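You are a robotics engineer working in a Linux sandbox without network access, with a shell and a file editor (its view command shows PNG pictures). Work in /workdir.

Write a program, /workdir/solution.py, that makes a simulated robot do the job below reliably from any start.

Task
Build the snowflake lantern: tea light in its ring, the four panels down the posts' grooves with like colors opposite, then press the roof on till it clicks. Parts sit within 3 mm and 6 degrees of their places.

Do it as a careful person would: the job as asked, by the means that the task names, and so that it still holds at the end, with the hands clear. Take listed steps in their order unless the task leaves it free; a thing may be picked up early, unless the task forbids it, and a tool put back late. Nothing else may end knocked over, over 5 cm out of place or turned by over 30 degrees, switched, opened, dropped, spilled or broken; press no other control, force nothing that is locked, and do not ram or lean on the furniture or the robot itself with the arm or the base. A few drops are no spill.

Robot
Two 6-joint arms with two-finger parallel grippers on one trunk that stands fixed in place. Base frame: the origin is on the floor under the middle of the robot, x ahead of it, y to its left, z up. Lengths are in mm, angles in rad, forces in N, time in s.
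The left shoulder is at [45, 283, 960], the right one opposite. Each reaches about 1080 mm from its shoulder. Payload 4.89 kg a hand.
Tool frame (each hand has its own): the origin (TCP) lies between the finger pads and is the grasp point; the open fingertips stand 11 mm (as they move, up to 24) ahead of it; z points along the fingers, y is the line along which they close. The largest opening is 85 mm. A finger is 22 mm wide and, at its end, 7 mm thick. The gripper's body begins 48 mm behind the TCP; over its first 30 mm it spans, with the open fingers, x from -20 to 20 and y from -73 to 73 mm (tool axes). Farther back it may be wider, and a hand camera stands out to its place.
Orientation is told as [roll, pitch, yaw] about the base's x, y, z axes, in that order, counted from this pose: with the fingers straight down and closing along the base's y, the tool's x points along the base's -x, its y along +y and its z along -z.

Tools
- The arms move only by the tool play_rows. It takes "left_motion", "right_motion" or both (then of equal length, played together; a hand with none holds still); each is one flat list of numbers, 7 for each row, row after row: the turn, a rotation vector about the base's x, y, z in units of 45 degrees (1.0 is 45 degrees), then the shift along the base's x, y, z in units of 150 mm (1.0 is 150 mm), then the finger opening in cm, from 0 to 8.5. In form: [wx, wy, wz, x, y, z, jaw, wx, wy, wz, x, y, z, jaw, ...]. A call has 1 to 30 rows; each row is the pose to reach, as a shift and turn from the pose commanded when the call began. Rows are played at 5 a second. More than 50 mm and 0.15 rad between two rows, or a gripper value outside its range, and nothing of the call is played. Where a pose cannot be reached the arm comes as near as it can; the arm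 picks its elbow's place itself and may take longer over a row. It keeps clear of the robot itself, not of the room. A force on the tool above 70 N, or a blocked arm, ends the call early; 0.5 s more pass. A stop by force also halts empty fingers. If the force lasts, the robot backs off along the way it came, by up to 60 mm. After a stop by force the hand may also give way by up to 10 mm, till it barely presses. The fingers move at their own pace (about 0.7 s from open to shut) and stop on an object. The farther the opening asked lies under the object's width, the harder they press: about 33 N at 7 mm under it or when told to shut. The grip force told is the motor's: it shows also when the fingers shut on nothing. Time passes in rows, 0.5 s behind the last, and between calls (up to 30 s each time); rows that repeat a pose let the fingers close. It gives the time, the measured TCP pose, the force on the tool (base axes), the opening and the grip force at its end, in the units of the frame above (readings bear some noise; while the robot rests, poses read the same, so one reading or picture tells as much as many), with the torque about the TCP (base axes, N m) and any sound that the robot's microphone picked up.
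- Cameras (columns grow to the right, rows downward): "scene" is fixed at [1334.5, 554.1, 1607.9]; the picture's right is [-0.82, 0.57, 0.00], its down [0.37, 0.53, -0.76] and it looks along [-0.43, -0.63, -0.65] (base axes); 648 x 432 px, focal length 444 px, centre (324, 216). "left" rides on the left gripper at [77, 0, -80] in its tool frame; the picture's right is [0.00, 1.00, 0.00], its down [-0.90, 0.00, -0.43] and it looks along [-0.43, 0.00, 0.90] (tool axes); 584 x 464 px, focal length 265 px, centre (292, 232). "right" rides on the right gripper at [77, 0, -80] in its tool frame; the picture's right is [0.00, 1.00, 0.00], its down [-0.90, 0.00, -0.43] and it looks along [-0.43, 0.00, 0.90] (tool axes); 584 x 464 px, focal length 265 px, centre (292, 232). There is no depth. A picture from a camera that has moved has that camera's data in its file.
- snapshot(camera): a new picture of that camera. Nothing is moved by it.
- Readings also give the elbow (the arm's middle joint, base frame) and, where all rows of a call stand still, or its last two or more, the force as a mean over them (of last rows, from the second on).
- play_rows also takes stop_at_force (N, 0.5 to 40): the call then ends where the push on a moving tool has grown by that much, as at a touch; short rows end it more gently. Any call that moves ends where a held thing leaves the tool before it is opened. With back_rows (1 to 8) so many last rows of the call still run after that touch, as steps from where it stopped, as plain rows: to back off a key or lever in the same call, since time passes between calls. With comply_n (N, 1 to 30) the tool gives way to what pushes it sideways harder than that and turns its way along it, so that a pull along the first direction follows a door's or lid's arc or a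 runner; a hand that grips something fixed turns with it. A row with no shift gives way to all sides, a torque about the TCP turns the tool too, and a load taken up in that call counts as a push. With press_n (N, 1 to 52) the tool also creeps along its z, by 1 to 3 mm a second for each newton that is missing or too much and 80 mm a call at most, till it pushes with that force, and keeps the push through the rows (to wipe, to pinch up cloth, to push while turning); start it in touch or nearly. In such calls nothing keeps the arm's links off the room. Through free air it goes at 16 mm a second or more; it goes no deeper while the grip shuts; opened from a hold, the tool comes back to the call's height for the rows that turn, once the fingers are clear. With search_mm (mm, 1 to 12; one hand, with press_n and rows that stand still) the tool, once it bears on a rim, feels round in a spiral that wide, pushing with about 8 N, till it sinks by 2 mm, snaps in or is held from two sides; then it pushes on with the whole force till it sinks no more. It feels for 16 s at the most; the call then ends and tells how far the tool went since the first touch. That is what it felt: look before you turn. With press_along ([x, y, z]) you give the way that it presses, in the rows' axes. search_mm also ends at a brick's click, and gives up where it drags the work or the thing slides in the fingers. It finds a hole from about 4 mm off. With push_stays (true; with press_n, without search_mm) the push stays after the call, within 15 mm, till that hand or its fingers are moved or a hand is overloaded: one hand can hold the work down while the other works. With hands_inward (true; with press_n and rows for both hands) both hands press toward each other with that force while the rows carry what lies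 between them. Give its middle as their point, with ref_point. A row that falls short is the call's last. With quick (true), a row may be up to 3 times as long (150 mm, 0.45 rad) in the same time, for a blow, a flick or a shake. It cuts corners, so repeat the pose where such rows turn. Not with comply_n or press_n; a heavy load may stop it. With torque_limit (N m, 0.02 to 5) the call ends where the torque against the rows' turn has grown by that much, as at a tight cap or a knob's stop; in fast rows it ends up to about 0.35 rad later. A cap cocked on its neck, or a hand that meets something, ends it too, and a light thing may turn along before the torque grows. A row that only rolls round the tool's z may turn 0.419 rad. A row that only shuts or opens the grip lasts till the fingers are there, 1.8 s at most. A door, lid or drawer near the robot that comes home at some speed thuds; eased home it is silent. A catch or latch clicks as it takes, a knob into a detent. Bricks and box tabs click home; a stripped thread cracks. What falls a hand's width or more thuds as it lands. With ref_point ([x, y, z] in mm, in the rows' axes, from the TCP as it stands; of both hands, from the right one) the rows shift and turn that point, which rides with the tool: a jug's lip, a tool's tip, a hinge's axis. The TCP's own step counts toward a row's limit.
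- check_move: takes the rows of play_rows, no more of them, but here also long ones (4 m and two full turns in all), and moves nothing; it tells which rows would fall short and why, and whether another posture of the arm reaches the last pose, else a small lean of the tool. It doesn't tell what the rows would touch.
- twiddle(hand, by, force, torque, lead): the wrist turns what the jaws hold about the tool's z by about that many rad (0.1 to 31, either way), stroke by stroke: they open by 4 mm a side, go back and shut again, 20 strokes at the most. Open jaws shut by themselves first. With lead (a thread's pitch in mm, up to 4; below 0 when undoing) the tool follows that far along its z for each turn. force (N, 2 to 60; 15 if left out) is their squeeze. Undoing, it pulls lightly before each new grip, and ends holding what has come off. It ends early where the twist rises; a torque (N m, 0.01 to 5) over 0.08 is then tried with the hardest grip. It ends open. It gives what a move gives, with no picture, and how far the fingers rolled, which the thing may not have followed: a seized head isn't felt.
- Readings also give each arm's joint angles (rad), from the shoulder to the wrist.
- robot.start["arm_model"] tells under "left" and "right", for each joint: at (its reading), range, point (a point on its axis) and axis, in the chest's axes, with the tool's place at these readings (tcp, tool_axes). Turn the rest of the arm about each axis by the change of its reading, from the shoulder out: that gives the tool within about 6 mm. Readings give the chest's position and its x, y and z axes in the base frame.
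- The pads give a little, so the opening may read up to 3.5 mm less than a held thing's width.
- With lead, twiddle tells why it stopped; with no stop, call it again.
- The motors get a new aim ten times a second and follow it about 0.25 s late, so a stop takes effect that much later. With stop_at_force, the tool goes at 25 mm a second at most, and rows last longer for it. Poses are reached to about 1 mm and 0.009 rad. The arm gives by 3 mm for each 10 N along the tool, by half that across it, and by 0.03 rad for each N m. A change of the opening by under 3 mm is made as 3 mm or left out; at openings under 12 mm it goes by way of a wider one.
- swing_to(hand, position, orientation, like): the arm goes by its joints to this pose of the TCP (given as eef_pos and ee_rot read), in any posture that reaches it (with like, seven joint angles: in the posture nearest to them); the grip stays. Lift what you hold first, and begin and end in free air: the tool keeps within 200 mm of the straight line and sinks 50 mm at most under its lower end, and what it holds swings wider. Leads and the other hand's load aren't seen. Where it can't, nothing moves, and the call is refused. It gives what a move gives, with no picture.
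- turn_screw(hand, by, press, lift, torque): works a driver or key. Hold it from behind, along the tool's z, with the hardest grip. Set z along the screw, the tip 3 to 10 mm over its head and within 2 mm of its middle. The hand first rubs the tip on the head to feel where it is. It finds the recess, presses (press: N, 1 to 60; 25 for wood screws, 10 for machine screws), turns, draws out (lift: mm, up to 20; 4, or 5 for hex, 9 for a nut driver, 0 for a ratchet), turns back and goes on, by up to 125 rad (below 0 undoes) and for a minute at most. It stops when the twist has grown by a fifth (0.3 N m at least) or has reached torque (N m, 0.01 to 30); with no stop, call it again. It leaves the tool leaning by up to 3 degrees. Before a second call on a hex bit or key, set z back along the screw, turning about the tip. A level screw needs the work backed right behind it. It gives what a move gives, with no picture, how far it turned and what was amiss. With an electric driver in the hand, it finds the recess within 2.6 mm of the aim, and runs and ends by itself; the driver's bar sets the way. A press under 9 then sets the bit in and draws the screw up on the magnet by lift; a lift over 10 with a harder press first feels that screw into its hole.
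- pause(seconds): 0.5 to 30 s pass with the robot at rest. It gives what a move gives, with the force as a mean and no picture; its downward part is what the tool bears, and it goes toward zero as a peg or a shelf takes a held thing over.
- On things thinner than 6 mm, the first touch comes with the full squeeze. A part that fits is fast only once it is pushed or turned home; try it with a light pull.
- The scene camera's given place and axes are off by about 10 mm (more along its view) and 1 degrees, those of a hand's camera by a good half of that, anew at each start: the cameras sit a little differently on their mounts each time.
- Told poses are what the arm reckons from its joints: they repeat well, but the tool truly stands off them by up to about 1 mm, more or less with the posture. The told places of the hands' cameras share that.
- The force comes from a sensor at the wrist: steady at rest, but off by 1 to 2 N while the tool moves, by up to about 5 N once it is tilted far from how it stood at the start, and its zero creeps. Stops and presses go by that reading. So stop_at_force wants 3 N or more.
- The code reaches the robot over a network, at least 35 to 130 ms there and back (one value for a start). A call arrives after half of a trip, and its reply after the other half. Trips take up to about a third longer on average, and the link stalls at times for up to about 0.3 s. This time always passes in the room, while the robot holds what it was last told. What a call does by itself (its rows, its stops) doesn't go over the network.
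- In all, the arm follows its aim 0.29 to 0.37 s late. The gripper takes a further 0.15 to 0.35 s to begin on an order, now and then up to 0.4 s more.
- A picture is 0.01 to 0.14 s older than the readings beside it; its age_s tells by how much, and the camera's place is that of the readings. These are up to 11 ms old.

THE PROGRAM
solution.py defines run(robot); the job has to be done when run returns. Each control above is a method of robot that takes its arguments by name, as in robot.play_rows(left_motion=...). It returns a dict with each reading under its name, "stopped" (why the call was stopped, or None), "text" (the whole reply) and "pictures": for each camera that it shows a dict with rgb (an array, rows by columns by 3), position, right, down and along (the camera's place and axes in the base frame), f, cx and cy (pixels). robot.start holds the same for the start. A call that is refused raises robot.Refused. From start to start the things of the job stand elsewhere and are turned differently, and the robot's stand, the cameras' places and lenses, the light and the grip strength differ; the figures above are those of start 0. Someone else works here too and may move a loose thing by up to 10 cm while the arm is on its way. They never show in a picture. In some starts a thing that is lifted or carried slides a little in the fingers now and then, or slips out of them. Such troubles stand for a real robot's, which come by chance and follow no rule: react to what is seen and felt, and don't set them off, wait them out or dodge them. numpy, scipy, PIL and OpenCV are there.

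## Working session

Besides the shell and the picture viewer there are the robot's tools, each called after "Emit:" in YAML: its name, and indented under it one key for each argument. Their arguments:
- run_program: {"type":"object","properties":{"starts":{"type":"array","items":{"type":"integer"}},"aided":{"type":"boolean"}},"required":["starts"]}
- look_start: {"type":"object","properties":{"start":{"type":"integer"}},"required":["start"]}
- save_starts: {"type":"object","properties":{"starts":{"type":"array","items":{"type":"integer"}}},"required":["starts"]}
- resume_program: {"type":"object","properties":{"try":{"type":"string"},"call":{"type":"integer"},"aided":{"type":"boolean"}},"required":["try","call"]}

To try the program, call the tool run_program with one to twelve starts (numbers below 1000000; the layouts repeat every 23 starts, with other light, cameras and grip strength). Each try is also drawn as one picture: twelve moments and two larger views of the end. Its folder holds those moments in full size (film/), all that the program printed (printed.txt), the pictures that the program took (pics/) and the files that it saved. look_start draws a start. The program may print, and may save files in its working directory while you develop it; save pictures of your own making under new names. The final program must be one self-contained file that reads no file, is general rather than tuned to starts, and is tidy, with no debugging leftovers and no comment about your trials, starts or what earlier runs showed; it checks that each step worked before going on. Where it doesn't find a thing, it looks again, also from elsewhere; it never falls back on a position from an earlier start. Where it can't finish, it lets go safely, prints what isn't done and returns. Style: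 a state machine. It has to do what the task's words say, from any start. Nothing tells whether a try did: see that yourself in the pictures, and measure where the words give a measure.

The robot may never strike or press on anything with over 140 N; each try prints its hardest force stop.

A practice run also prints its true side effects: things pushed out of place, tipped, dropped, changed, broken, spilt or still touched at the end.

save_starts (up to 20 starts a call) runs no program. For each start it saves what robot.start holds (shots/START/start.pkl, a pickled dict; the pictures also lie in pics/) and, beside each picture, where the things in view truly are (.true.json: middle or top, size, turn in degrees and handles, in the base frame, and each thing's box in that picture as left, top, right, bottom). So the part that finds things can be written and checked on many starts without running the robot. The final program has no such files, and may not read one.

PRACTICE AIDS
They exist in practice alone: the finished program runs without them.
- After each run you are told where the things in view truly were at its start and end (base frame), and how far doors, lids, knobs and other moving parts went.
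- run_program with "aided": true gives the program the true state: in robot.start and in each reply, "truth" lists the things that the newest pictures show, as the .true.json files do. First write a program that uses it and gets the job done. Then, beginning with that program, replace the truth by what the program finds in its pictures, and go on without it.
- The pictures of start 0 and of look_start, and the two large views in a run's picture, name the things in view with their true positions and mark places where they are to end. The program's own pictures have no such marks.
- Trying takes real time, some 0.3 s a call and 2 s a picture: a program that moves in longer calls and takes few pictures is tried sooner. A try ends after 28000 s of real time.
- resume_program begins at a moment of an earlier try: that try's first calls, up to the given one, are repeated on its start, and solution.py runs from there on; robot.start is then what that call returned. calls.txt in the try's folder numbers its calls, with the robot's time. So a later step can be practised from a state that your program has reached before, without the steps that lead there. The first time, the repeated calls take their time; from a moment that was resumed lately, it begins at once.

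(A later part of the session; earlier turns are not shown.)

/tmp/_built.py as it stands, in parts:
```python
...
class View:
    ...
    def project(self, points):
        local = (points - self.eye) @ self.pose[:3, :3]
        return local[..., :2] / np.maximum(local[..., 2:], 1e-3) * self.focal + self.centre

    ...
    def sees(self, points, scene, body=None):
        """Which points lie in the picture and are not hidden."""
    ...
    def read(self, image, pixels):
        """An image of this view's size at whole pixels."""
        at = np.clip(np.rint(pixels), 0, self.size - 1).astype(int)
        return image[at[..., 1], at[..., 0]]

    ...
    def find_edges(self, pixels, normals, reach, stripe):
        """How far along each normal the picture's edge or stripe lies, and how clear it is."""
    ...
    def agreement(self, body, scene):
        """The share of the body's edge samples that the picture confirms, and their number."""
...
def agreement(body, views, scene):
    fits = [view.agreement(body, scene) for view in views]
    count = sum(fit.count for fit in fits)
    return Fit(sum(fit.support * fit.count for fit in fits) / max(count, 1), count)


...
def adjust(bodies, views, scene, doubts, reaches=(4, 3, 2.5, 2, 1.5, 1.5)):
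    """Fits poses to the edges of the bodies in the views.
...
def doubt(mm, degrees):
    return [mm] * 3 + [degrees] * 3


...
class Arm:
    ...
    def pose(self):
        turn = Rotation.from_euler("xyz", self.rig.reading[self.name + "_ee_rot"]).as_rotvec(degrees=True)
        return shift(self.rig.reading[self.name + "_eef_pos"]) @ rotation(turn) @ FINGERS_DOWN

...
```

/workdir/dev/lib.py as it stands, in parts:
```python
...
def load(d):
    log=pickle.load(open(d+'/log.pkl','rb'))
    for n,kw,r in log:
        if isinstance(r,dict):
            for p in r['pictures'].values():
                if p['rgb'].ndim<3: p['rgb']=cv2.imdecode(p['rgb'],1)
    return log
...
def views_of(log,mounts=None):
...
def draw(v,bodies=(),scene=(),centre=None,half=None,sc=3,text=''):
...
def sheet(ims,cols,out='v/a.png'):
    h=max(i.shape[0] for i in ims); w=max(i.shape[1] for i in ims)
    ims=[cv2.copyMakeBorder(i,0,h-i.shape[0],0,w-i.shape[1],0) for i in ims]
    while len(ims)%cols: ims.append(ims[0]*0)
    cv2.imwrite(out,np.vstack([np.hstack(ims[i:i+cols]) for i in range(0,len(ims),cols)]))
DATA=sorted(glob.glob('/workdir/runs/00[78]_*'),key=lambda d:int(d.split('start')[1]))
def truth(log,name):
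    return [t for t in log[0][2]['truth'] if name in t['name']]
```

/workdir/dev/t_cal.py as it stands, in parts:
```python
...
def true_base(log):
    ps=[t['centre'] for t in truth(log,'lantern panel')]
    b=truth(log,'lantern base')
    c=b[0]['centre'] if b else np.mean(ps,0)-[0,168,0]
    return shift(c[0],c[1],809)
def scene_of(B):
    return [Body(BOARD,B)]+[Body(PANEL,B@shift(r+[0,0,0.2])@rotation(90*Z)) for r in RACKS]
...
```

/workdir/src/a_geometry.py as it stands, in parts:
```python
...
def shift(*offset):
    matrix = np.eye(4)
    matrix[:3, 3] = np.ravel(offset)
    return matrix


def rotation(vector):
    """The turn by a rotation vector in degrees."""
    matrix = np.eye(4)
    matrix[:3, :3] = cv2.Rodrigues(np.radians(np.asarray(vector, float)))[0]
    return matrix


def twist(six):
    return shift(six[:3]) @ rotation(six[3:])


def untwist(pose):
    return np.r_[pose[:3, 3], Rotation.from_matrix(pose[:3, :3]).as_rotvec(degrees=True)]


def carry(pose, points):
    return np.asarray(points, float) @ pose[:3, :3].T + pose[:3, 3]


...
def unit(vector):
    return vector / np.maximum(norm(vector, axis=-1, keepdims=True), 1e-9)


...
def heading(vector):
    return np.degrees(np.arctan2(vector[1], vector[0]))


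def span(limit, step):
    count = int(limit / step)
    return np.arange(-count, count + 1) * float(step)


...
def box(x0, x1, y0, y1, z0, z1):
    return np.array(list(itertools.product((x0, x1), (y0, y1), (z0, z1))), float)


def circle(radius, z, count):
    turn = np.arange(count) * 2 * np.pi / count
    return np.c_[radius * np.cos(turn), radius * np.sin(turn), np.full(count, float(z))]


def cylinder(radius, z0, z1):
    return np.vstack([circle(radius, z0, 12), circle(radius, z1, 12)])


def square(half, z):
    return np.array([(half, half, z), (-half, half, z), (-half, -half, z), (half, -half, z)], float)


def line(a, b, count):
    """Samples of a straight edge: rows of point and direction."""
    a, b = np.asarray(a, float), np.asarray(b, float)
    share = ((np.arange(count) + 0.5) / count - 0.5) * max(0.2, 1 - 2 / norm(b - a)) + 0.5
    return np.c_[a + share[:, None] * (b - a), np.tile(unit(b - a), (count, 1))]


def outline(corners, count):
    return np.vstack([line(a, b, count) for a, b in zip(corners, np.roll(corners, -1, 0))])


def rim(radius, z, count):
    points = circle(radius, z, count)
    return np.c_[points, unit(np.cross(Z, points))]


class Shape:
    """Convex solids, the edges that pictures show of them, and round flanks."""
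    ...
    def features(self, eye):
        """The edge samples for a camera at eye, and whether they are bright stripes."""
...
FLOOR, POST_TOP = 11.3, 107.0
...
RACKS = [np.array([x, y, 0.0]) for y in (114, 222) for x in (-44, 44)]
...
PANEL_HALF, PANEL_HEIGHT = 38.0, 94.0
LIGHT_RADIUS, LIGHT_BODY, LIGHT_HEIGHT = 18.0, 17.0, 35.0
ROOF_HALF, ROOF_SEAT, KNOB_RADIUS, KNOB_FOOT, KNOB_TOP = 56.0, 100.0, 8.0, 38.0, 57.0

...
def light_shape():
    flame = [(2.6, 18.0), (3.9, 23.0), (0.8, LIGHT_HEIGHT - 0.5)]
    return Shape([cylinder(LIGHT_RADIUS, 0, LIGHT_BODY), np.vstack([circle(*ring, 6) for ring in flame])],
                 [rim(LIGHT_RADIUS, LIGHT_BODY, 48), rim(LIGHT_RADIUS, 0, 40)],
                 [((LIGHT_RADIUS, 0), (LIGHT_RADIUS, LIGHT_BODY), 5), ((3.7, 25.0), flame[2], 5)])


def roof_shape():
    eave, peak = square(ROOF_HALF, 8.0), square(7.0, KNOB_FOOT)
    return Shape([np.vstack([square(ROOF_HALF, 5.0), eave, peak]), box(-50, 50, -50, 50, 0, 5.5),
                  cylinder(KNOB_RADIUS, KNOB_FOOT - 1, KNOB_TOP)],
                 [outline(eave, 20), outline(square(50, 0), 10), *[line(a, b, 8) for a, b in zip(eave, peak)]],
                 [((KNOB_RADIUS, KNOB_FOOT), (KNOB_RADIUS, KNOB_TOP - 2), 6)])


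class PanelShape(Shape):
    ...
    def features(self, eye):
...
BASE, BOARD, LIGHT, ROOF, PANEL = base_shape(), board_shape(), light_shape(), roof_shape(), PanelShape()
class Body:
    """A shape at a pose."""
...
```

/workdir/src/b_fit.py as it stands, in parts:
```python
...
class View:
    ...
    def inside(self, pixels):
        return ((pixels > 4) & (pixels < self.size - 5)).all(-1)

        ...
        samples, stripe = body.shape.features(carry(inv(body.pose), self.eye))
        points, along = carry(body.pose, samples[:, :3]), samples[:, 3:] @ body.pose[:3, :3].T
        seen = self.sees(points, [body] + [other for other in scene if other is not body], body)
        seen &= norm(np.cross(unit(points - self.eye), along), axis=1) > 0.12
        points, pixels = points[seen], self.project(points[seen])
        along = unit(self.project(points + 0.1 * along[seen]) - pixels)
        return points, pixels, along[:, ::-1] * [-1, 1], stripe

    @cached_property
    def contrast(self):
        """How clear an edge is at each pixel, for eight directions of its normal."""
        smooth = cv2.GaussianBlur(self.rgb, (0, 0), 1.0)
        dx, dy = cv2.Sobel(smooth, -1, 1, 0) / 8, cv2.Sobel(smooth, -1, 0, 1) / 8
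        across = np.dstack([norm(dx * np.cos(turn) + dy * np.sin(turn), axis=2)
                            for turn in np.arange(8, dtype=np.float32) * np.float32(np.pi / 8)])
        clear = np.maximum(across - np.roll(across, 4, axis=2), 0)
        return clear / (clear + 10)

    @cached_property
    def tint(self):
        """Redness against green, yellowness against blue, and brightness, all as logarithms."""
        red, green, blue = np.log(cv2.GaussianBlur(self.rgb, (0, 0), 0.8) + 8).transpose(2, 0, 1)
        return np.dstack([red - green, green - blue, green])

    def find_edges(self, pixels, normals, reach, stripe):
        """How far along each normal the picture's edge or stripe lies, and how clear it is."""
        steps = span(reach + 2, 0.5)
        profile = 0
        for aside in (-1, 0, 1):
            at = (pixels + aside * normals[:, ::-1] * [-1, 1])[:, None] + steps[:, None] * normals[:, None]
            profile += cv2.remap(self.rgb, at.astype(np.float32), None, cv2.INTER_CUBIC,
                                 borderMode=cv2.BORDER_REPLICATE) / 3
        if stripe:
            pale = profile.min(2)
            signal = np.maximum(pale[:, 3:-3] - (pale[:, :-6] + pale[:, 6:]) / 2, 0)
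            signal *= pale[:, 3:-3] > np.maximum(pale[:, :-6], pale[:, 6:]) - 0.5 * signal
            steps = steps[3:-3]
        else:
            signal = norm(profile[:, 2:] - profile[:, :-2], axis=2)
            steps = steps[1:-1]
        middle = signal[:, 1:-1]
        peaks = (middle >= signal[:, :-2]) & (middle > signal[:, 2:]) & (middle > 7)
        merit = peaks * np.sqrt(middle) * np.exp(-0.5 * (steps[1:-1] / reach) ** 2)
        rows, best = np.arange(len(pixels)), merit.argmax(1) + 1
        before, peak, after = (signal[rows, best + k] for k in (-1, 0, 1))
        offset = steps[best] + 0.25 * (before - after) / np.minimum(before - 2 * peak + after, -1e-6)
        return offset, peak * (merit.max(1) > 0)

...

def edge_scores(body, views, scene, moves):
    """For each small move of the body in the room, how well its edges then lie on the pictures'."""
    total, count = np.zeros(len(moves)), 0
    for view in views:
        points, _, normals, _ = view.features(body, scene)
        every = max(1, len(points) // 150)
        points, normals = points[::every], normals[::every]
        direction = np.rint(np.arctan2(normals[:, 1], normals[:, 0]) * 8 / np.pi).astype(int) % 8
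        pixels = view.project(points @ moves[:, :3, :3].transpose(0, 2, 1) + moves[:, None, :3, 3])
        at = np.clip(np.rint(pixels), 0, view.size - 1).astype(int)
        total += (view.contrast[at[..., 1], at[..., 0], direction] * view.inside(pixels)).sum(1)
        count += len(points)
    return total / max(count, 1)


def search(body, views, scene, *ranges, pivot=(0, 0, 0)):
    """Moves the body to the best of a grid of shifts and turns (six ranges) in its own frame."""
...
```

View /workdir/v/a.png

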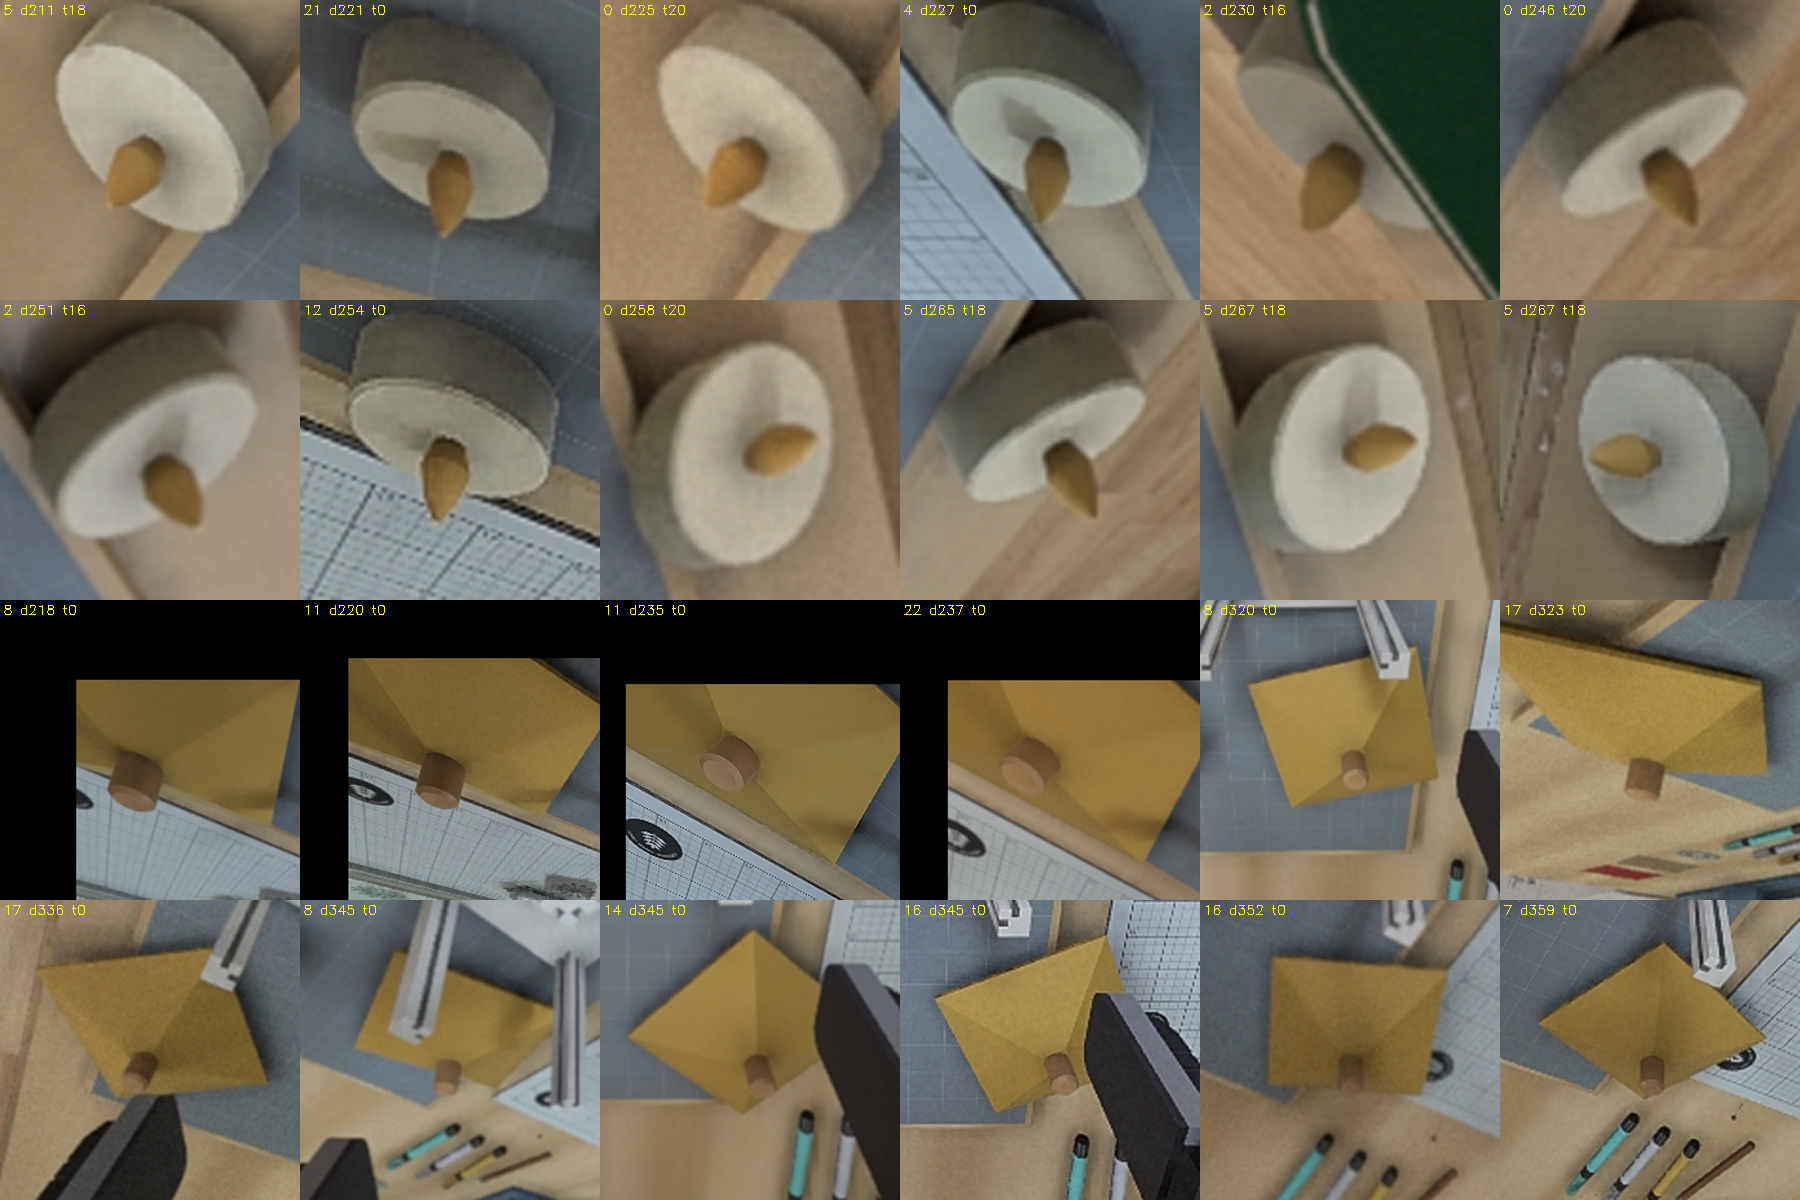

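```bash
cd /workdir && cat > dev/t_dims.py <<'E'
import sys; sys.path.insert(0,'dev')
from t_cal import *
M=pickle.load(open('dev/mounts.pkl','rb'))
def data():
    out=[]
    for d in DATA:
        log=load(d); vs=[v for v in views_of(log,M[d]) if v.cam!='scene']; B=true_base(log); sc=scene_of(B)
        base=Body(BASE,B)
        for v in vs: adjust([base],[v],sc,{v:doubt(1,.15)})
        out.append((d,log,vs,B,sc+[base]))
    return out
def joint(factory,p0,sets,sd,its=6,reach=(3,2.5,2,1.5,1.5,1.5)):
    p=np.array(p0,float)
    for it in range(its):
        A=np.diag(1/np.array(sd)**2); b=A@(np.array(p0)-p); ssq=[];
        sh=factory(p); shs=[factory(p+0.05*e) for e in np.eye(len(p))]
        for body,vs,sc,dbt in sets:
            body.shape=sh
            J=[];r=[];w=[]
            for v in vs:
                eye=carry(inv(body.pose),v.eye)
                s,_=sh.features(eye); pts=carry(body.pose,s[:,:3]); al=s[:,3:]@body.pose[:3,:3].T
                ok=v.sees(pts,[body]+sc,body)&(norm(np.cross(unit(pts-v.eye),al),axis=1)>0.12)
                if not ok.any(): continue
                px=v.project(pts[ok]); n=unit(v.project(pts[ok]+.1*al[ok])-px)[:,::-1]*[-1,1]
                off,st=v.find_edges(px,n,reach[it],False)
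                cols=[]
                for s2 in shs:
                    f=s2.features(eye)[0]
                    if len(f)!=len(s): break
                    cols.append(((v.project(carry(body.pose,f[ok,:3]))-px)*n).sum(1)/.05)
                else:
                    for e in np.eye(6): cols.append(((v.project(carry(body.pose@twist(.01*e),s[ok,:3]))-px)*n).sum(1)/.01)
                    J.append(np.array(cols).T); r.append(off); w.append(st/(st+15)/(1+(off/(.4*reach[it]))**2))
            if not J: continue
            J=np.vstack(J); r=np.concatenate(r); w=np.concatenate(w)/.5**2; k=len(p)
            N=J.T*w@J; N[k:,k:]+=np.diag(1/np.array(dbt,float)**2); g=J.T@(w*r)
            if hasattr(body,'prior'): g[k:]-=untwist(inv(body.prior)@body.pose)/np.array(dbt,float)**2
            Ni=inv(N[k:,k:]); A+=N[:k,:k]-N[:k,k:]@Ni@N[k:,:k]; b+=g[:k]-N[:k,k:]@Ni@g[k:]
            body.tmp=(Ni,N[k:,:k],g[k:]); ssq.append(np.median(np.abs(r[w>0])))
        dp=np.linalg.solve(A,b); p+=dp
        for body,*_ in sets:
            if hasattr(body,'tmp'): Ni,Nk,g=body.tmp; body.pose=body.pose@twist(Ni@(g-Nk@dp))
        print(it,p,np.mean(ssq))
    print('sd',np.sqrt(np.diag(inv(A))))
    return p
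def light_f(p):
    r,h,rt,f0,z0,f1=p
    flame=[(2.6,h+1),(3.9,23.0),(0.8,34.5)]
    return Shape([cylinder(r,0,h),np.vstack([circle(*ring,6) for ring in flame])],[rim(rt,h,48),rim(r,z0,40)],[((r,1),(r,h-1),5),((f0,24.0),(f1,33),5)])
def roof_f(p):
    half,ze,zp,sk,kr,kt,zl=p
    eave,peak=square(half,ze),square(7.0,zp)
    return Shape([np.vstack([square(half,zl),eave,peak]),box(-sk,sk,-sk,sk,0,zl+.5),cylinder(kr,zp-1,kt)],[outline(eave,20),outline(square(sk,0),10),outline(square(half,zl),10),*[line(a,b,8) for a,b in zip(eave,peak)],rim(kr-.5,kt,16)],[((kr,zp+2),(kr,kt-2),6)])
if __name__=='__main__':
    D=data()
    sets=[];rs=[]
    for d,log,vs,B,sc in D:
        t=truth(log,'tea light')
        if t and t[0]['tilt']==0:
            b=Body(LIGHT,shift(*t[0]['centre'][:2],t[0]['foot_top_z'][0])); b.prior=b.pose
            sets.append((b,vs,sc,[1,1,.3,.3,.3,1]))
        t=truth(log,'roof')
        if t and t[0]['tilt']==0:
            b=Body(ROOF,shift(*t[0]['centre'][:2],t[0]['foot_top_z'][0])@rotation(t[0]['yaw']*Z)); b.prior=b.pose
            rs.append((b,vs,sc,[1,1,.2,.3,.3,1]))
    print(len(sets),len(rs))
    p=joint(light_f,[18,17,17.7,3.7,0,1.2],sets,[2]*6)
    q=joint(roof_f,[56,8,42,50,8,57,5],rs,[4]*7,8,(5,4,3,2.5,2,1.5,1.5,1.5))
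    ims=[]
    for b,vs,sc,_ in sets[:6]:
        v=min(vs,key=lambda v:norm(v.eye-b.pose[:3,3])+1000*(v.agreement(b,sc).count<50)); ims.append(draw(v,[b],sc,carry(b.pose,[0,0,15]),32,5))
    for b,vs,sc,_ in rs[:6]:
        for v in sorted(vs,key=lambda v:norm(v.eye-b.pose[:3,3])+1000*(v.agreement(b,sc).count<70))[:2]: ims.append(draw(v,[b],sc,carry(b.pose,[0,0,15]),80,2))
    sheet(ims,6)
E
time python3 dev/t_dims.py
```

```text
10 16
0 [18.24 16.43 18.19  4.28  0.57  1.65] 0.46103186532855034
1 [18.34 16.24 18.32  4.32  0.78  1.76] 0.24790460392832755
2 [18.39 16.15 18.37  4.31  0.89  1.81] 0.2035243406891823
3 [18.42 16.11 18.4   4.3   0.95  1.83] 0.18791686445474626
4 [18.43 16.09 18.42  4.29  0.97  1.84] 0.1782041981816292
5 [18.44 16.08 18.42  4.29  0.98  1.85] 0.17556846663355827
sd [0.02 0.1  0.02 0.06 0.11 0.06]
0 [56.22  9.23 39.95 48.74  7.82 55.65  7.22] 0.7908415904967114
1 [56.25  9.59 38.72 47.72  7.9  55.19  8.45] 0.32990072248503566
2 [56.27  9.71 38.07 47.15  7.95 55.06  9.27] 0.24551496282219887
3 [56.28  9.7  37.81 46.79  7.97 54.95  9.62] 0.18546206643804908
4 [56.27  9.68 37.7  46.56  7.98 54.89  9.65] 0.1635234656278044
5 [56.26  9.66 37.63 46.42  7.98 54.84  9.64] 0.15630551730282605
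6 [56.26  9.65 37.61 46.25  7.98 54.81  9.63] 0.15633501624688506
7 [56.26  9.65 37.6  46.14  7.98 54.8   9.63] 0.1561353167053312
sd [0.01 0.06 0.08 0.1  0.02 0.07 0.06]
real	0m9.134s
user	0m8.729s
sys	0m0.576s
```

View /workdir/v/a.png

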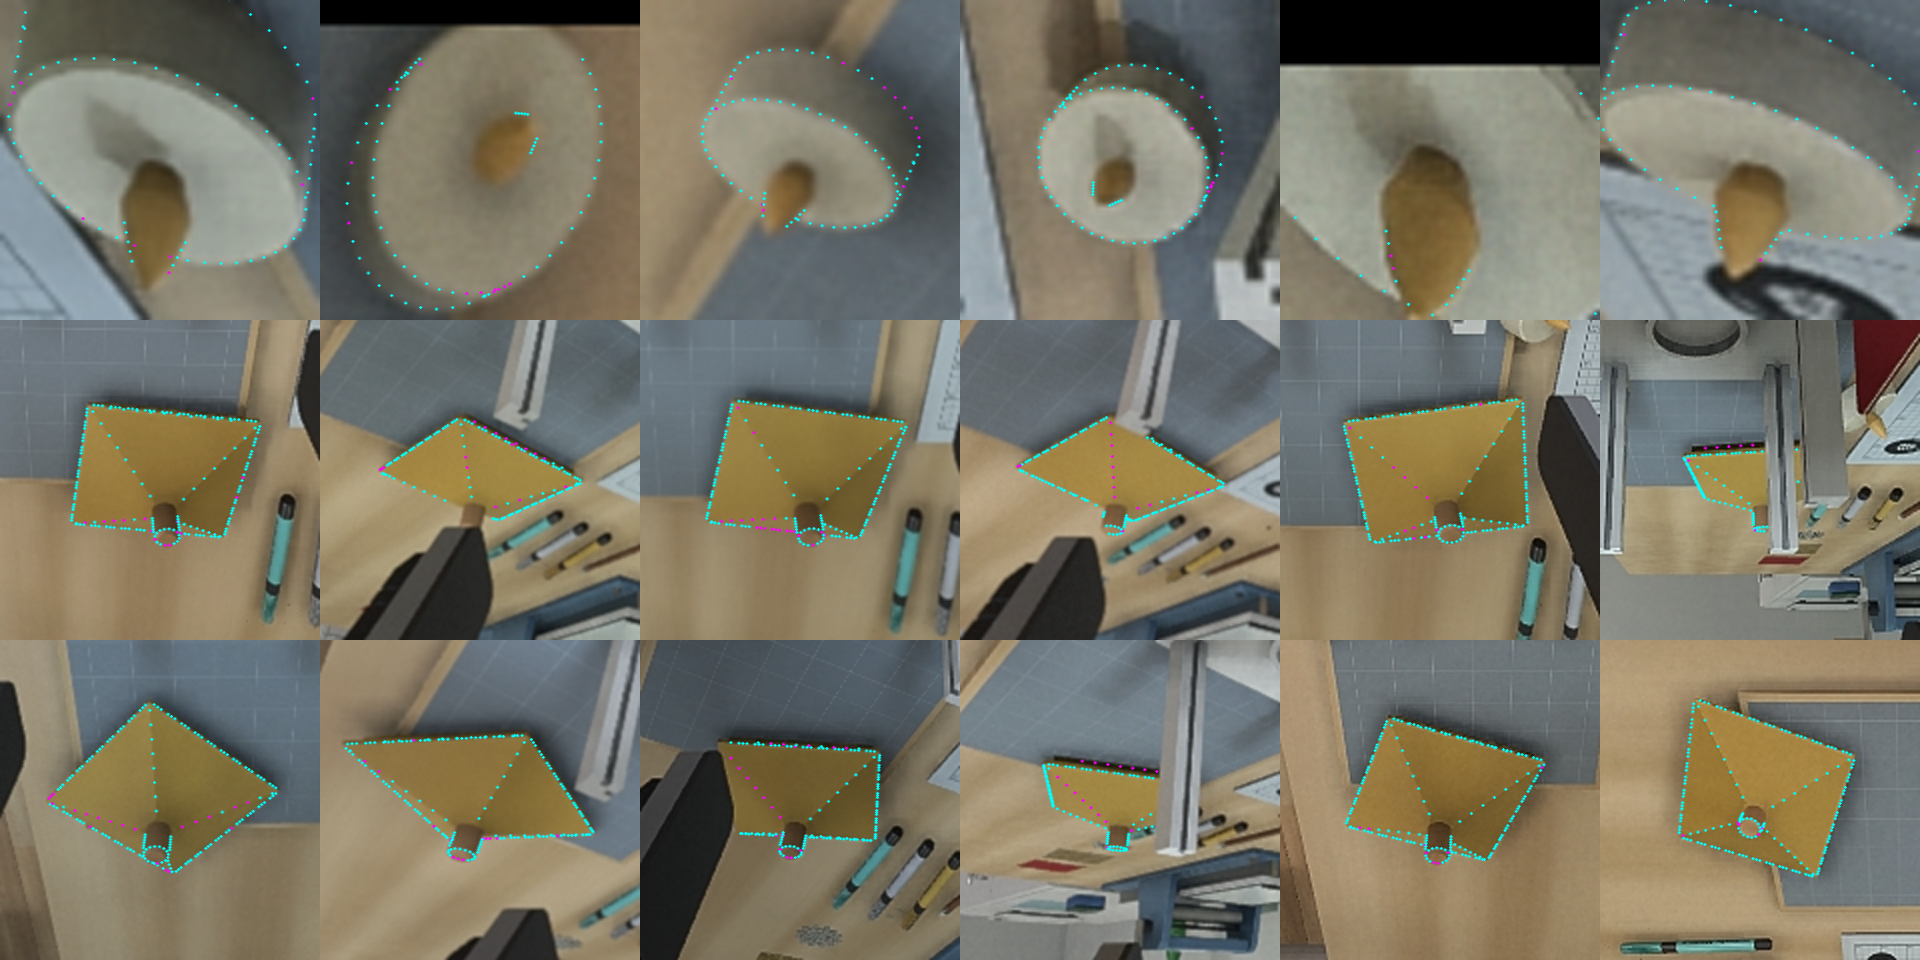

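```bash
cd /workdir && python3 - <<'E'
import re
s=open('src/a_geometry.py').read()
s=s.replace("LIGHT_RADIUS, LIGHT_BODY, LIGHT_HEIGHT = 18.0, 17.0, 35.0","LIGHT_RADIUS, LIGHT_BODY, LIGHT_HEIGHT = 18.4, 16.1, 35.0")
s=s.replace("56.0, 100.0, 8.0, 38.0, 57.0","56.25, 100.0, 8.0, 37.6, 55.0")
s=s.replace("""    flame = [(2.6, 18.0), (3.9, 23.0), (0.8, LIGHT_HEIGHT - 0.5)]""","""    flame = [(2.6, LIGHT_BODY + 1), (4.0, 22.0), (0.8, LIGHT_HEIGHT - 0.5)]""")
s=s.replace("""[rim(LIGHT_RADIUS, LIGHT_BODY, 48), rim(LIGHT_RADIUS, 0, 40)],
                 [((LIGHT_RADIUS, 0), (LIGHT_RADIUS, LIGHT_BODY), 5), ((3.7, 25.0), flame[2], 5)])""","""[rim(LIGHT_RADIUS, LIGHT_BODY, 48), rim(LIGHT_RADIUS, 1, 40)],
                 [((LIGHT_RADIUS, 1), (LIGHT_RADIUS, LIGHT_BODY - 1), 5), ((4.3, 24.0), (1.85, 33.0), 5)])""")
s=s.replace("""    eave, peak = square(ROOF_HALF, 8.0), square(7.0, KNOB_FOOT)
    return Shape([np.vstack([square(ROOF_HALF, 5.0), eave, peak]), box(-50, 50, -50, 50, 0, 5.5),
                  cylinder(KNOB_RADIUS, KNOB_FOOT - 1, KNOB_TOP)],
                 [outline(eave, 20), outline(square(50, 0), 10), *[line(a, b, 8) for a, b in zip(eave, peak)]],
                 [((KNOB_RADIUS, KNOB_FOOT), (KNOB_RADIUS, KNOB_TOP - 2), 6)])""","""    eave, peak = square(ROOF_HALF, 9.65), square(7.0, KNOB_FOOT)
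    return Shape([np.vstack([square(ROOF_HALF, 7.0), eave, peak]), box(-50, 50, -50, 50, 0, 7.5),
                  cylinder(KNOB_RADIUS, KNOB_FOOT - 1, KNOB_TOP)],
                 [outline(eave, 20), rim(KNOB_RADIUS - 0.5, KNOB_TOP, 12),
                  *[line(a, b, 8) for a, b in zip(eave, peak)]],
                 [((KNOB_RADIUS, KNOB_FOOT + 2), (KNOB_RADIUS, KNOB_TOP - 2), 6)])""")
open('src/a_geometry.py','w').write(s)
E
cat > dev/t_rack.py <<'E'
import sys; sys.path.insert(0,'dev')
from t_dims import *
D=data()
def rack_f(p):
    a,b,h,A,Bh,z=p
    solids=[box(-a,a,-b,b,0,h)+r for r in RACKS]+[box(-A,A,-Bh,Bh,-9,z)]
    ed=[outline(np.array([(a,b,h),(-a,b,h),(-a,-b,h),(a,-b,h)])+r,8) for r in RACKS]+[outline(np.array([(A,Bh,z),(-A,Bh,z),(-A,-Bh,z),(A,-Bh,z)]),20)]
    return Shape(solids,ed)
sets=[]
for d,log,vs,B,sc in D[:10]:
    b=Body(BOARD,B.copy()); b.prior=B; sets.append((b,vs,sc[1:],[.05]*6))
joint(rack_f,[7,42,16,95,280,0],sets,[4]*6,6,(5,4,3,2,1.5,1.5))
b,vs,sc,_=sets[3]
sheet([draw(v,[b],sc,sc=1.5) for v in (vs[0],vs[3],vs[4],vs[5])],2)
# colour statistics
st={}
def add(k,v,pts,sc):
    pts=pts[v.sees(pts,sc)]
    if len(pts)>2: st.setdefault(k,[]).append(np.median(v.read(v.tint,v.project(pts)),0))
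for d,log,vs,B,sc in D:
    for v in vs:
        add('floor',v,carry(B,np.vstack([circle(30,FLOOR+1,12),circle(10,FLOOR+1,6)])),sc)
        add('mat',v,carry(B,np.array([(x,y,1) for x in(-70,70) for y in (-60,-30,0,30,60)])),sc)
        add('table',v,carry(B,np.array([(-115,y,-8) for y in span(400,40)])),sc)
        add('rack',v,carry(B,np.array([r+[x,y,17] for r in RACKS for x in (-4.5,4.5) for y in(-20,20)])),sc)
        for t in truth(log,'lantern panel'):
            c=np.array(t['centre']); add(t['name'][:5],v,np.array([c+[s,y,z] for s in(-2,2) for y in(-30,30) for z in (-20,0,20,38)]),sc)
        for t in truth(log,'roof'):
            if t['tilt']==0: add('roof',v,circle(30,28,12)+[*t['centre'][:2],t['foot_top_z'][0]],sc)
        for t in truth(log,'tea light'):
            if t['tilt']==0:
                o=[*t['centre'][:2],t['foot_top_z'][0]]
                add('ltop',v,circle(12,17,12)+o,sc); add('flame',v,circle(1,24,4)+o,sc)
for k,l in st.items():
    l=np.array(l); print(k,len(l),*[np.percentile(l[:,i],[0,5,50,95,100]) for i in range(3)])
E
python3 dev/t_rack.py
```

```text
0 [  5.58  43.19  15.5   94.44 279.11  -1.69] 1.2094324540346861
1 [  5.07  43.66  15.37  94.26 278.67  -2.09] 0.49202413994353267
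2 [  5.01  43.82  15.36  94.23 278.52  -2.2 ] 0.39661979414522647
3 [  5.06  43.86  15.37  94.26 278.69  -2.23] 0.3617587011307478
4 [  5.14  43.87  15.37  94.3  278.9   -2.21] 0.34245810136198995
5 [  5.21  43.88  15.38  94.33 279.11  -2.18] 0.3303060241043568
sd [0.03 0.02 0.03 0.02 0.08 0.05]
floor 160 [-0.09 -0.07 -0.03  0.01  0.04] [-0.06 -0.05 -0.    0.06  0.1 ] [4.64 4.74 5.14 5.21 5.23]
mat 139 [-0.16 -0.15 -0.11 -0.07 -0.04] [-0.13 -0.12 -0.08 -0.05 -0.03] [4.52 4.64 4.77 4.84 4.89]
table 148 [0.04 0.06 0.1  0.14 0.15] [0.1  0.12 0.18 0.24 0.26] [4.77 4.89 5.05 5.13 5.19]
rack 107 [0.08 0.1  0.16 0.21 0.23] [0.08 0.1  0.17 0.26 0.28] [4.18 4.35 4.53 4.66 4.77]
red l 243 [0.15 0.26 1.   1.17 1.25] [-0.19 -0.17 -0.07  0.14  0.18] [3.1  3.32 3.58 4.57 4.71]
green 259 [-0.8  -0.71 -0.54  0.04  0.12] [0.1  0.14 0.29 0.37 0.47] [3.76 3.88 4.18 4.79 5.01]
roof 84 [0.12 0.14 0.18 0.22 0.23] [0.38 0.45 0.59 0.65 0.67] [4.58 4.69 4.88 4.99 5.02]
ltop 66 [-0.04 -0.03  0.01  0.05  0.05] [0.03 0.05 0.1  0.16 0.17] [4.93 5.01 5.14 5.26 5.29]
flame 60 [0.1  0.14 0.2  0.25 0.26] [0.33 0.37 0.5  0.57 0.62] [4.16 4.37 4.83 5.01 5.05]
```

View /workdir/v/a.png

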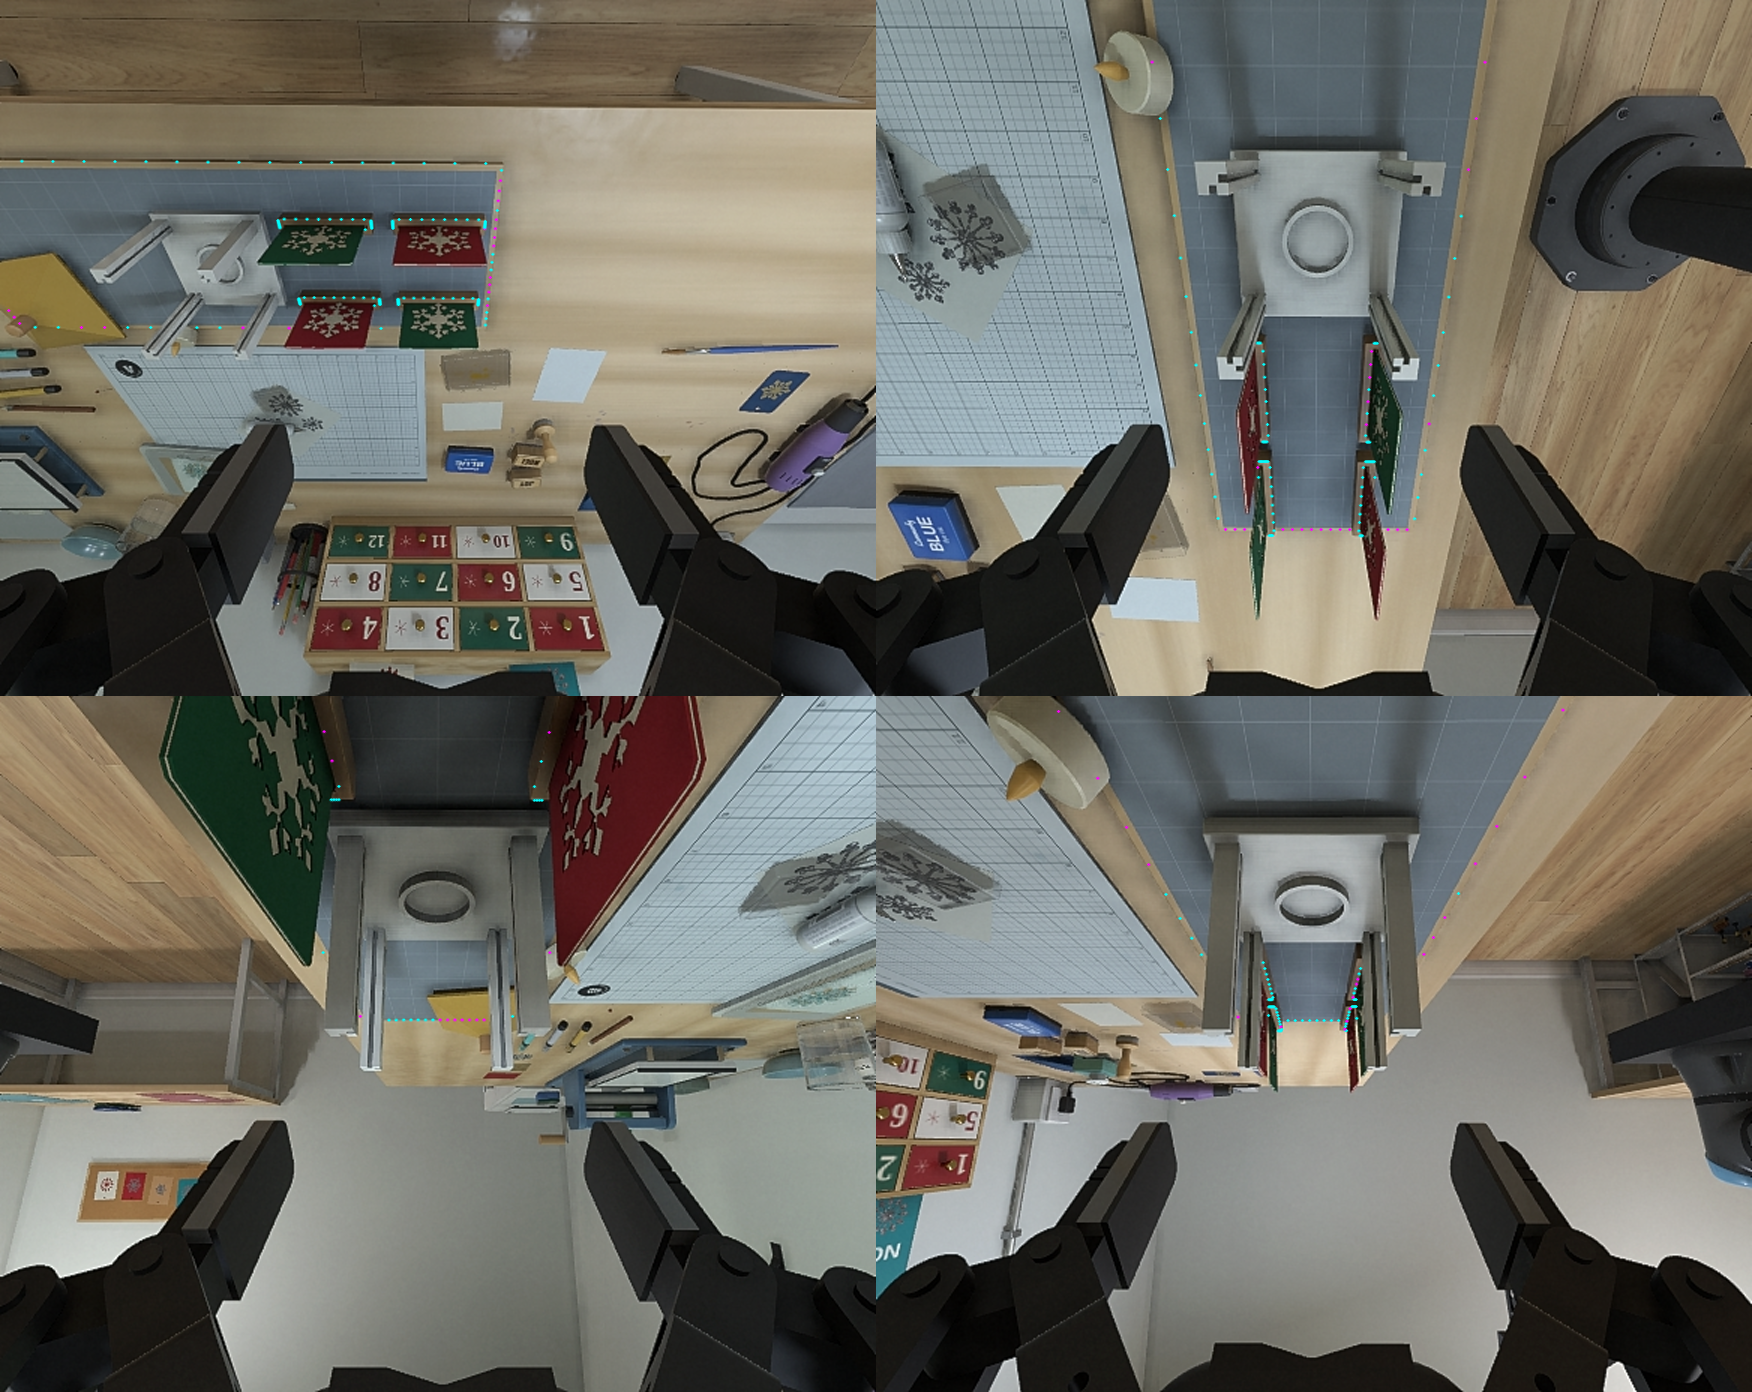

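```bash
cd /workdir && python3 - <<'E'
s=open('src/b_fit.py').read()
old=s[s.index("    @cached_property\n    def tint(self):"):s.index("    def find_edges(")]
new='''    @cached_property
    def colours(self):
        """Masks of the colours that the parts have."""
        red, green, blue = np.log(cv2.GaussianBlur(self.rgb, (0, 0), 0.8) + 8).transpose(2, 0, 1)
        warm, sunny = red - green, green - blue
        masks = {"red": (warm > 0.55) & (sunny < 0.3),
                 "green": (warm < -0.28) & (sunny > 0.05),
                 "yellow": (warm > 0.05) & (warm < 0.45) & (sunny > 0.33),
                 "white": (np.abs(warm + 0.02) < 0.09) & (np.abs(sunny) < 0.1) & (green > 4.7),
                 "cream": (np.abs(warm - 0.02) < 0.1) & (np.abs(sunny - 0.11) < 0.13) & (green > 4.2)}
        masks["panel"] = masks["red"] | masks["green"]
        return masks

    def shows(self, colour, points):
        """Whether the picture has this colour at each of the points."""
        pixels = self.project(points)
        return self.read(self.colours[colour], pixels) & self.inside(pixels)

    def blobs(self, colour, height, smallest, largest):
        """Where patches of a colour lie if they are at that height, for sizes in a range (mm)."""
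        _, _, stats, middles = cv2.connectedComponentsWithStats(self.colours[colour].astype(np.uint8))
        found = []
        for area, middle in zip(stats[1:, cv2.CC_STAT_AREA], middles[1:]):
            ray = self.ray(middle)
            if area >= 5 and ray[2] < -0.2:
                point = self.eye + ray * (height - self.eye[2]) / ray[2]
                size = np.sqrt(area) * ((point - self.eye) @ self.pose[:3, 2]) / self.focal
                found += [point] * bool(smallest < size < largest)
        return found

'''
s=s.replace(old,new)
s=s.replace('''def edge_scores(''','''def colour_share(colour, points, views, scene):
    """The share of those points in sight that have the colour; None if hardly any are in sight."""
    hits = np.concatenate([view.shows(colour, points[view.sees(points, scene)]) for view in views])
    return hits.mean() if len(hits) >= 3 else None


def edge_scores(''')
open('src/b_fit.py','w').write(s)
E
cat > src/c_find.py <<'E'

# ---------------------------------------------------------------- finding the lantern

IN_RACKS = [shift(rack) @ rotation(90 * Z) for rack in RACKS]
PANEL_FACE = np.array([(x, 0, z) for x in (-32, 32) for z in (28, 48, 68, 88)] + [(0, 0, 89)], float)
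STILL = [0]


def spot_lantern(view):
    """The pose at which a white floor and four racked panels match the picture's colours best."""
    floor = np.vstack([circle(10, FLOOR, 4), circle(30, FLOOR, 8)])
    places = np.stack(np.meshgrid(span(350, 7) + 750, span(500, 7), span(100, 20) + 800), -1).reshape(-1, 3)
    places = places[view.shows("white", places + FLOOR * Z)]
    places = places[view.shows("white", places[:, None] + floor).mean(1) > 0.6]
    best, best_pose = 0.0, None
    for yaw in range(0, 360, 4):
        turn, rest, score = rotation(yaw * Z), places, np.zeros(len(places))
        for rack in IN_RACKS:
            share = view.shows("panel", rest[:, None] + carry(turn @ rack, PANEL_FACE)).mean(1)
            rest, score = rest[share > 0.3], (score + share)[share > 0.3]
        score += view.shows("white", rest[:, None] + carry(turn, outline(square(47, FLOOR), 4)[:, :3])).mean(1)
        if len(rest) and score.max() > best:
            best, best_pose = score.max(), shift(rest[score.argmax()]) @ turn
    return best_pose


def fixtures(pose):
    """The board and the racked panels that go with a lantern at this pose."""
    return [Body(BOARD, pose)] + [Body(PANEL, pose @ rack) for rack in IN_RACKS]


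class Sighting:
    """Where an arm's camera stood, seen from the lantern's base, and how sure that is."""

    def __init__(self, arm, view, guess, rough):
        base, scene = Body(BASE, guess), fixtures(guess)
        if rough:
            search(base, [view], scene, span(24, 2), span(24, 2), span(32, 4), STILL, STILL, span(4, 2))
        search(base, [view], scene, span(8, 1), span(8, 1), span(9, 1.5), STILL, STILL, STILL)
        scene = fixtures(base.pose)
        covariance = adjust([base], [view], scene, {view: doubt(10, 1.5)}, (3, 2.5, 2, 2, 1.5, 1.5, 1.5))
        fit = view.agreement(base, scene)
        self.good = fit.support > 0.62 and fit.count > 100
        self.arm, self.view, self.camera = arm, view, inv(base.pose) @ view.pose
        self.weight = inv(np.linalg.cholesky(covariance + np.diag(doubt(0.3, 0.05)) ** 2))


def calibrate(arms, sightings, guess):
    """Finds how the cameras sit on their mounts, and returns the pose of the lantern's base."""
    doubts = np.array([200, 200, 200, 0.3, 0.3, 30] + doubt(6, 0.5) * len(arms))

    def misses(values):
        base, *mounts = (twist(six) for six in values.reshape(-1, 6))
        return np.concatenate([values / doubts] + [
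            seen.weight @ untwist(inv(guess @ base @ seen.camera) @ seen.view.told @ mounts[arms.index(seen.arm)])
            for seen in sightings])

    solution = least_squares(misses, np.zeros(len(doubts)), loss="soft_l1", f_scale=2)
    base, *mounts = (twist(six) for six in solution.x.reshape(-1, 6))
    for arm, mount in zip(arms, mounts):
        arm.mount = mount
    base = guess @ base
    base = shift(base[:3, 3]) @ rotation(heading(base[:3, 0]) * Z)
    for seen in sightings:
        seen.view.pose = base @ seen.camera
    return base
E
cat > dev/t_find.py <<'E'
import sys; sys.path.insert(0,'dev')
from t_cal import *
class A: pass
out={}
for d in DATA:
    log=load(d); vs=[v for v in views_of(log) if v.cam!='scene']; B=true_base(log)
    arms=[A(),A()]; 
    for a in arms: a.mount=np.eye(4)
    t0=time.time(); S=[]; msg=''
    for a,v in zip(arms,vs[:2]):
        g=spot_lantern(v)
        if g is None: msg+=' none'; continue
        s=Sighting(a,v,g,True); msg+=' %s %s'%(untwist(inv(B)@g)[[0,1,2,5]].round(),s.good)
        if s.good: S.append(s); G=g
    t1=time.time()
    G=calibrate(arms,S,G); e0=untwist(inv(B)@G)
    for v in vs[2:]:
        a=arms[v.cam=='right']; v.pose=v.told@a.mount
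        s=Sighting(a,v,G,False)
        if not s.good: s=Sighting(a,v,G,True); msg+=' rough'
        if s.good: S.append(s); G=calibrate(arms,S,G)
        else: msg+=' BAD'
    print(d.split('start')[1],msg,e0[[0,1,2,5]].round(1),untwist(inv(B)@G)[[0,1,2,5]],'%.1f %.1f'%(t1-t0,time.time()-t1))
    out[d]=(G,[v.pose for v in vs],{'left':arms[0].mount,'right':arms[1].mount})
pickle.dump(out,open('dev/cal.pkl','wb'))
E
python3 dev/t_find.py
```

```text
0  [-4. -7. 11.  0.] True [ 3. 14. -9.  0.] True [-4.  -1.9  6.   0.3] [-0.48  0.49  0.15  0.05] 3.4 1.2
1  [ 3.  1. -9.  0.] True [ 3.  8. -9.  0.] True [-3.8  0.2 -1.7 -0.1] [-0.49  0.07 -0.26  0.01] 3.4 1.2
2  [-4.  1. -9.  0.] True [-4.  1. 11.  0.] True [-3.9  2.9  3.1 -0.2] [ 0.2   0.43 -0.18  0.11] 3.4 1.2
3  [-10.   1.  11.   0.] True [ 4.  1. -9.  0.] True [ 1.8 -0.1 -2.5 -0.1] [ 0.47 -0.15 -0.42 -0.01] 3.6 1.2
4  [  3. -11.  -9.   0.] True [-4.  3. -9.  0.] True [-5.5 -1.5  1.7 -0.1] [ 0.16 -0.44 -0.3  -0.01] 2.7 1.3
5  [10.  0. -9.  0.] True [10. 14. -9.  0.] True [2.1 4.1 1.  0.3] [-0.15 -0.27 -0.31  0.05] 3.2 1.1
6  [ 18.   0. -29.   0.] True [ 4.  0. -9.  0.] True [ 4.7 -1.2 -6.1 -0.1] [ 0.61 -0.32 -0.68 -0.02] 3.8 1.2
7  [-4. 14. -9.  0.] True [-11.   0.  11.   0.] True [-7.2  6.3  5.9  0.3] [ 0.07  0.39  0.29 -0.04] 3.2 1.3
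8  [-4.  1. -9.  0.] True [10.  1. -9.  0.] True [-0.7  0.9 -2.1  0.1] [ 0.49 -0.04 -0.16 -0.08] 3.1 1.2
9  [ 3.  3. -9.  0.] True [17. 10. -9.  0.] True [ 5.3  2.4 -2.8  0.1] [ 0.44 -0.4  -0.51  0.02] 2.6 1.1
10  [ 4. -6. -9.  0.] True [-3.  1. -9.  0.] True [ 1.5 -0.9 -2.1  0.2] [ 0.24  0.01 -0.87  0.04] 4.0 1.2
11  [ 3.  6. -9.  0.] True [ 17.  41. -49. -12.] True rough rough BAD rough BAD rough [-4.5 -0.1 -8.6 -4. ] [-0.32 -0.16  0.21 -0.03] 3.3 4.7
12  [ 4.  9. -9.  0.] True [ 4.  2. -9.  0.] True [ 4.8  6.9 -2.   0.5] [-0.53  0.18 -0.66 -0.03] 3.6 1.3
13  [-4.  2. 11.  0.] True [ 3. -5. -9.  0.] True [ 1.  -3.2 -2.7 -0.2] [ 0.92 -0.64  0.35 -0.  ] 3.7 1.2
14  [  3. -11.  -9.   0.] True [-18. -11.  11.   0.] True [-5.2 -5.8  5.1  0. ] [-0.03 -0.46 -0.3   0.1 ] 3.8 1.4
16  [ 5. -1. -9.  0.] True none [ 2.4  0.5 -3.  -0. ] [ 0.12  0.04 -0.23 -0.09] 3.2 1.0
17  [-9. 10. 11.  0.] True [-9. -4. -9.  0.] True [-7.8 -1.2  3.8  0.1] [ 0.22  0.35 -0.31  0.02] 4.6 1.1
18  [-11.   2.  11.   0.] True [10.  9. -9.  0.] True [0.3 2.9 6.7 0.6] [ 0.04 -0.5  -0.11  0.04] 3.1 1.2
21  [-11.   2.  11.   0.] True [-4.  2. -9.  0.] True [-6.5  1.7 -0.9  0.4] [ 0.28  0.46 -0.01  0.09] 3.4 1.2
22  [-4.  6. -9.  0.] True [  17.   97. -109.  -40.] False [-11.3   1.1   3.   -0. ] [ 0.23  0.36  0.79 -0.07] 3.1 1.0
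```

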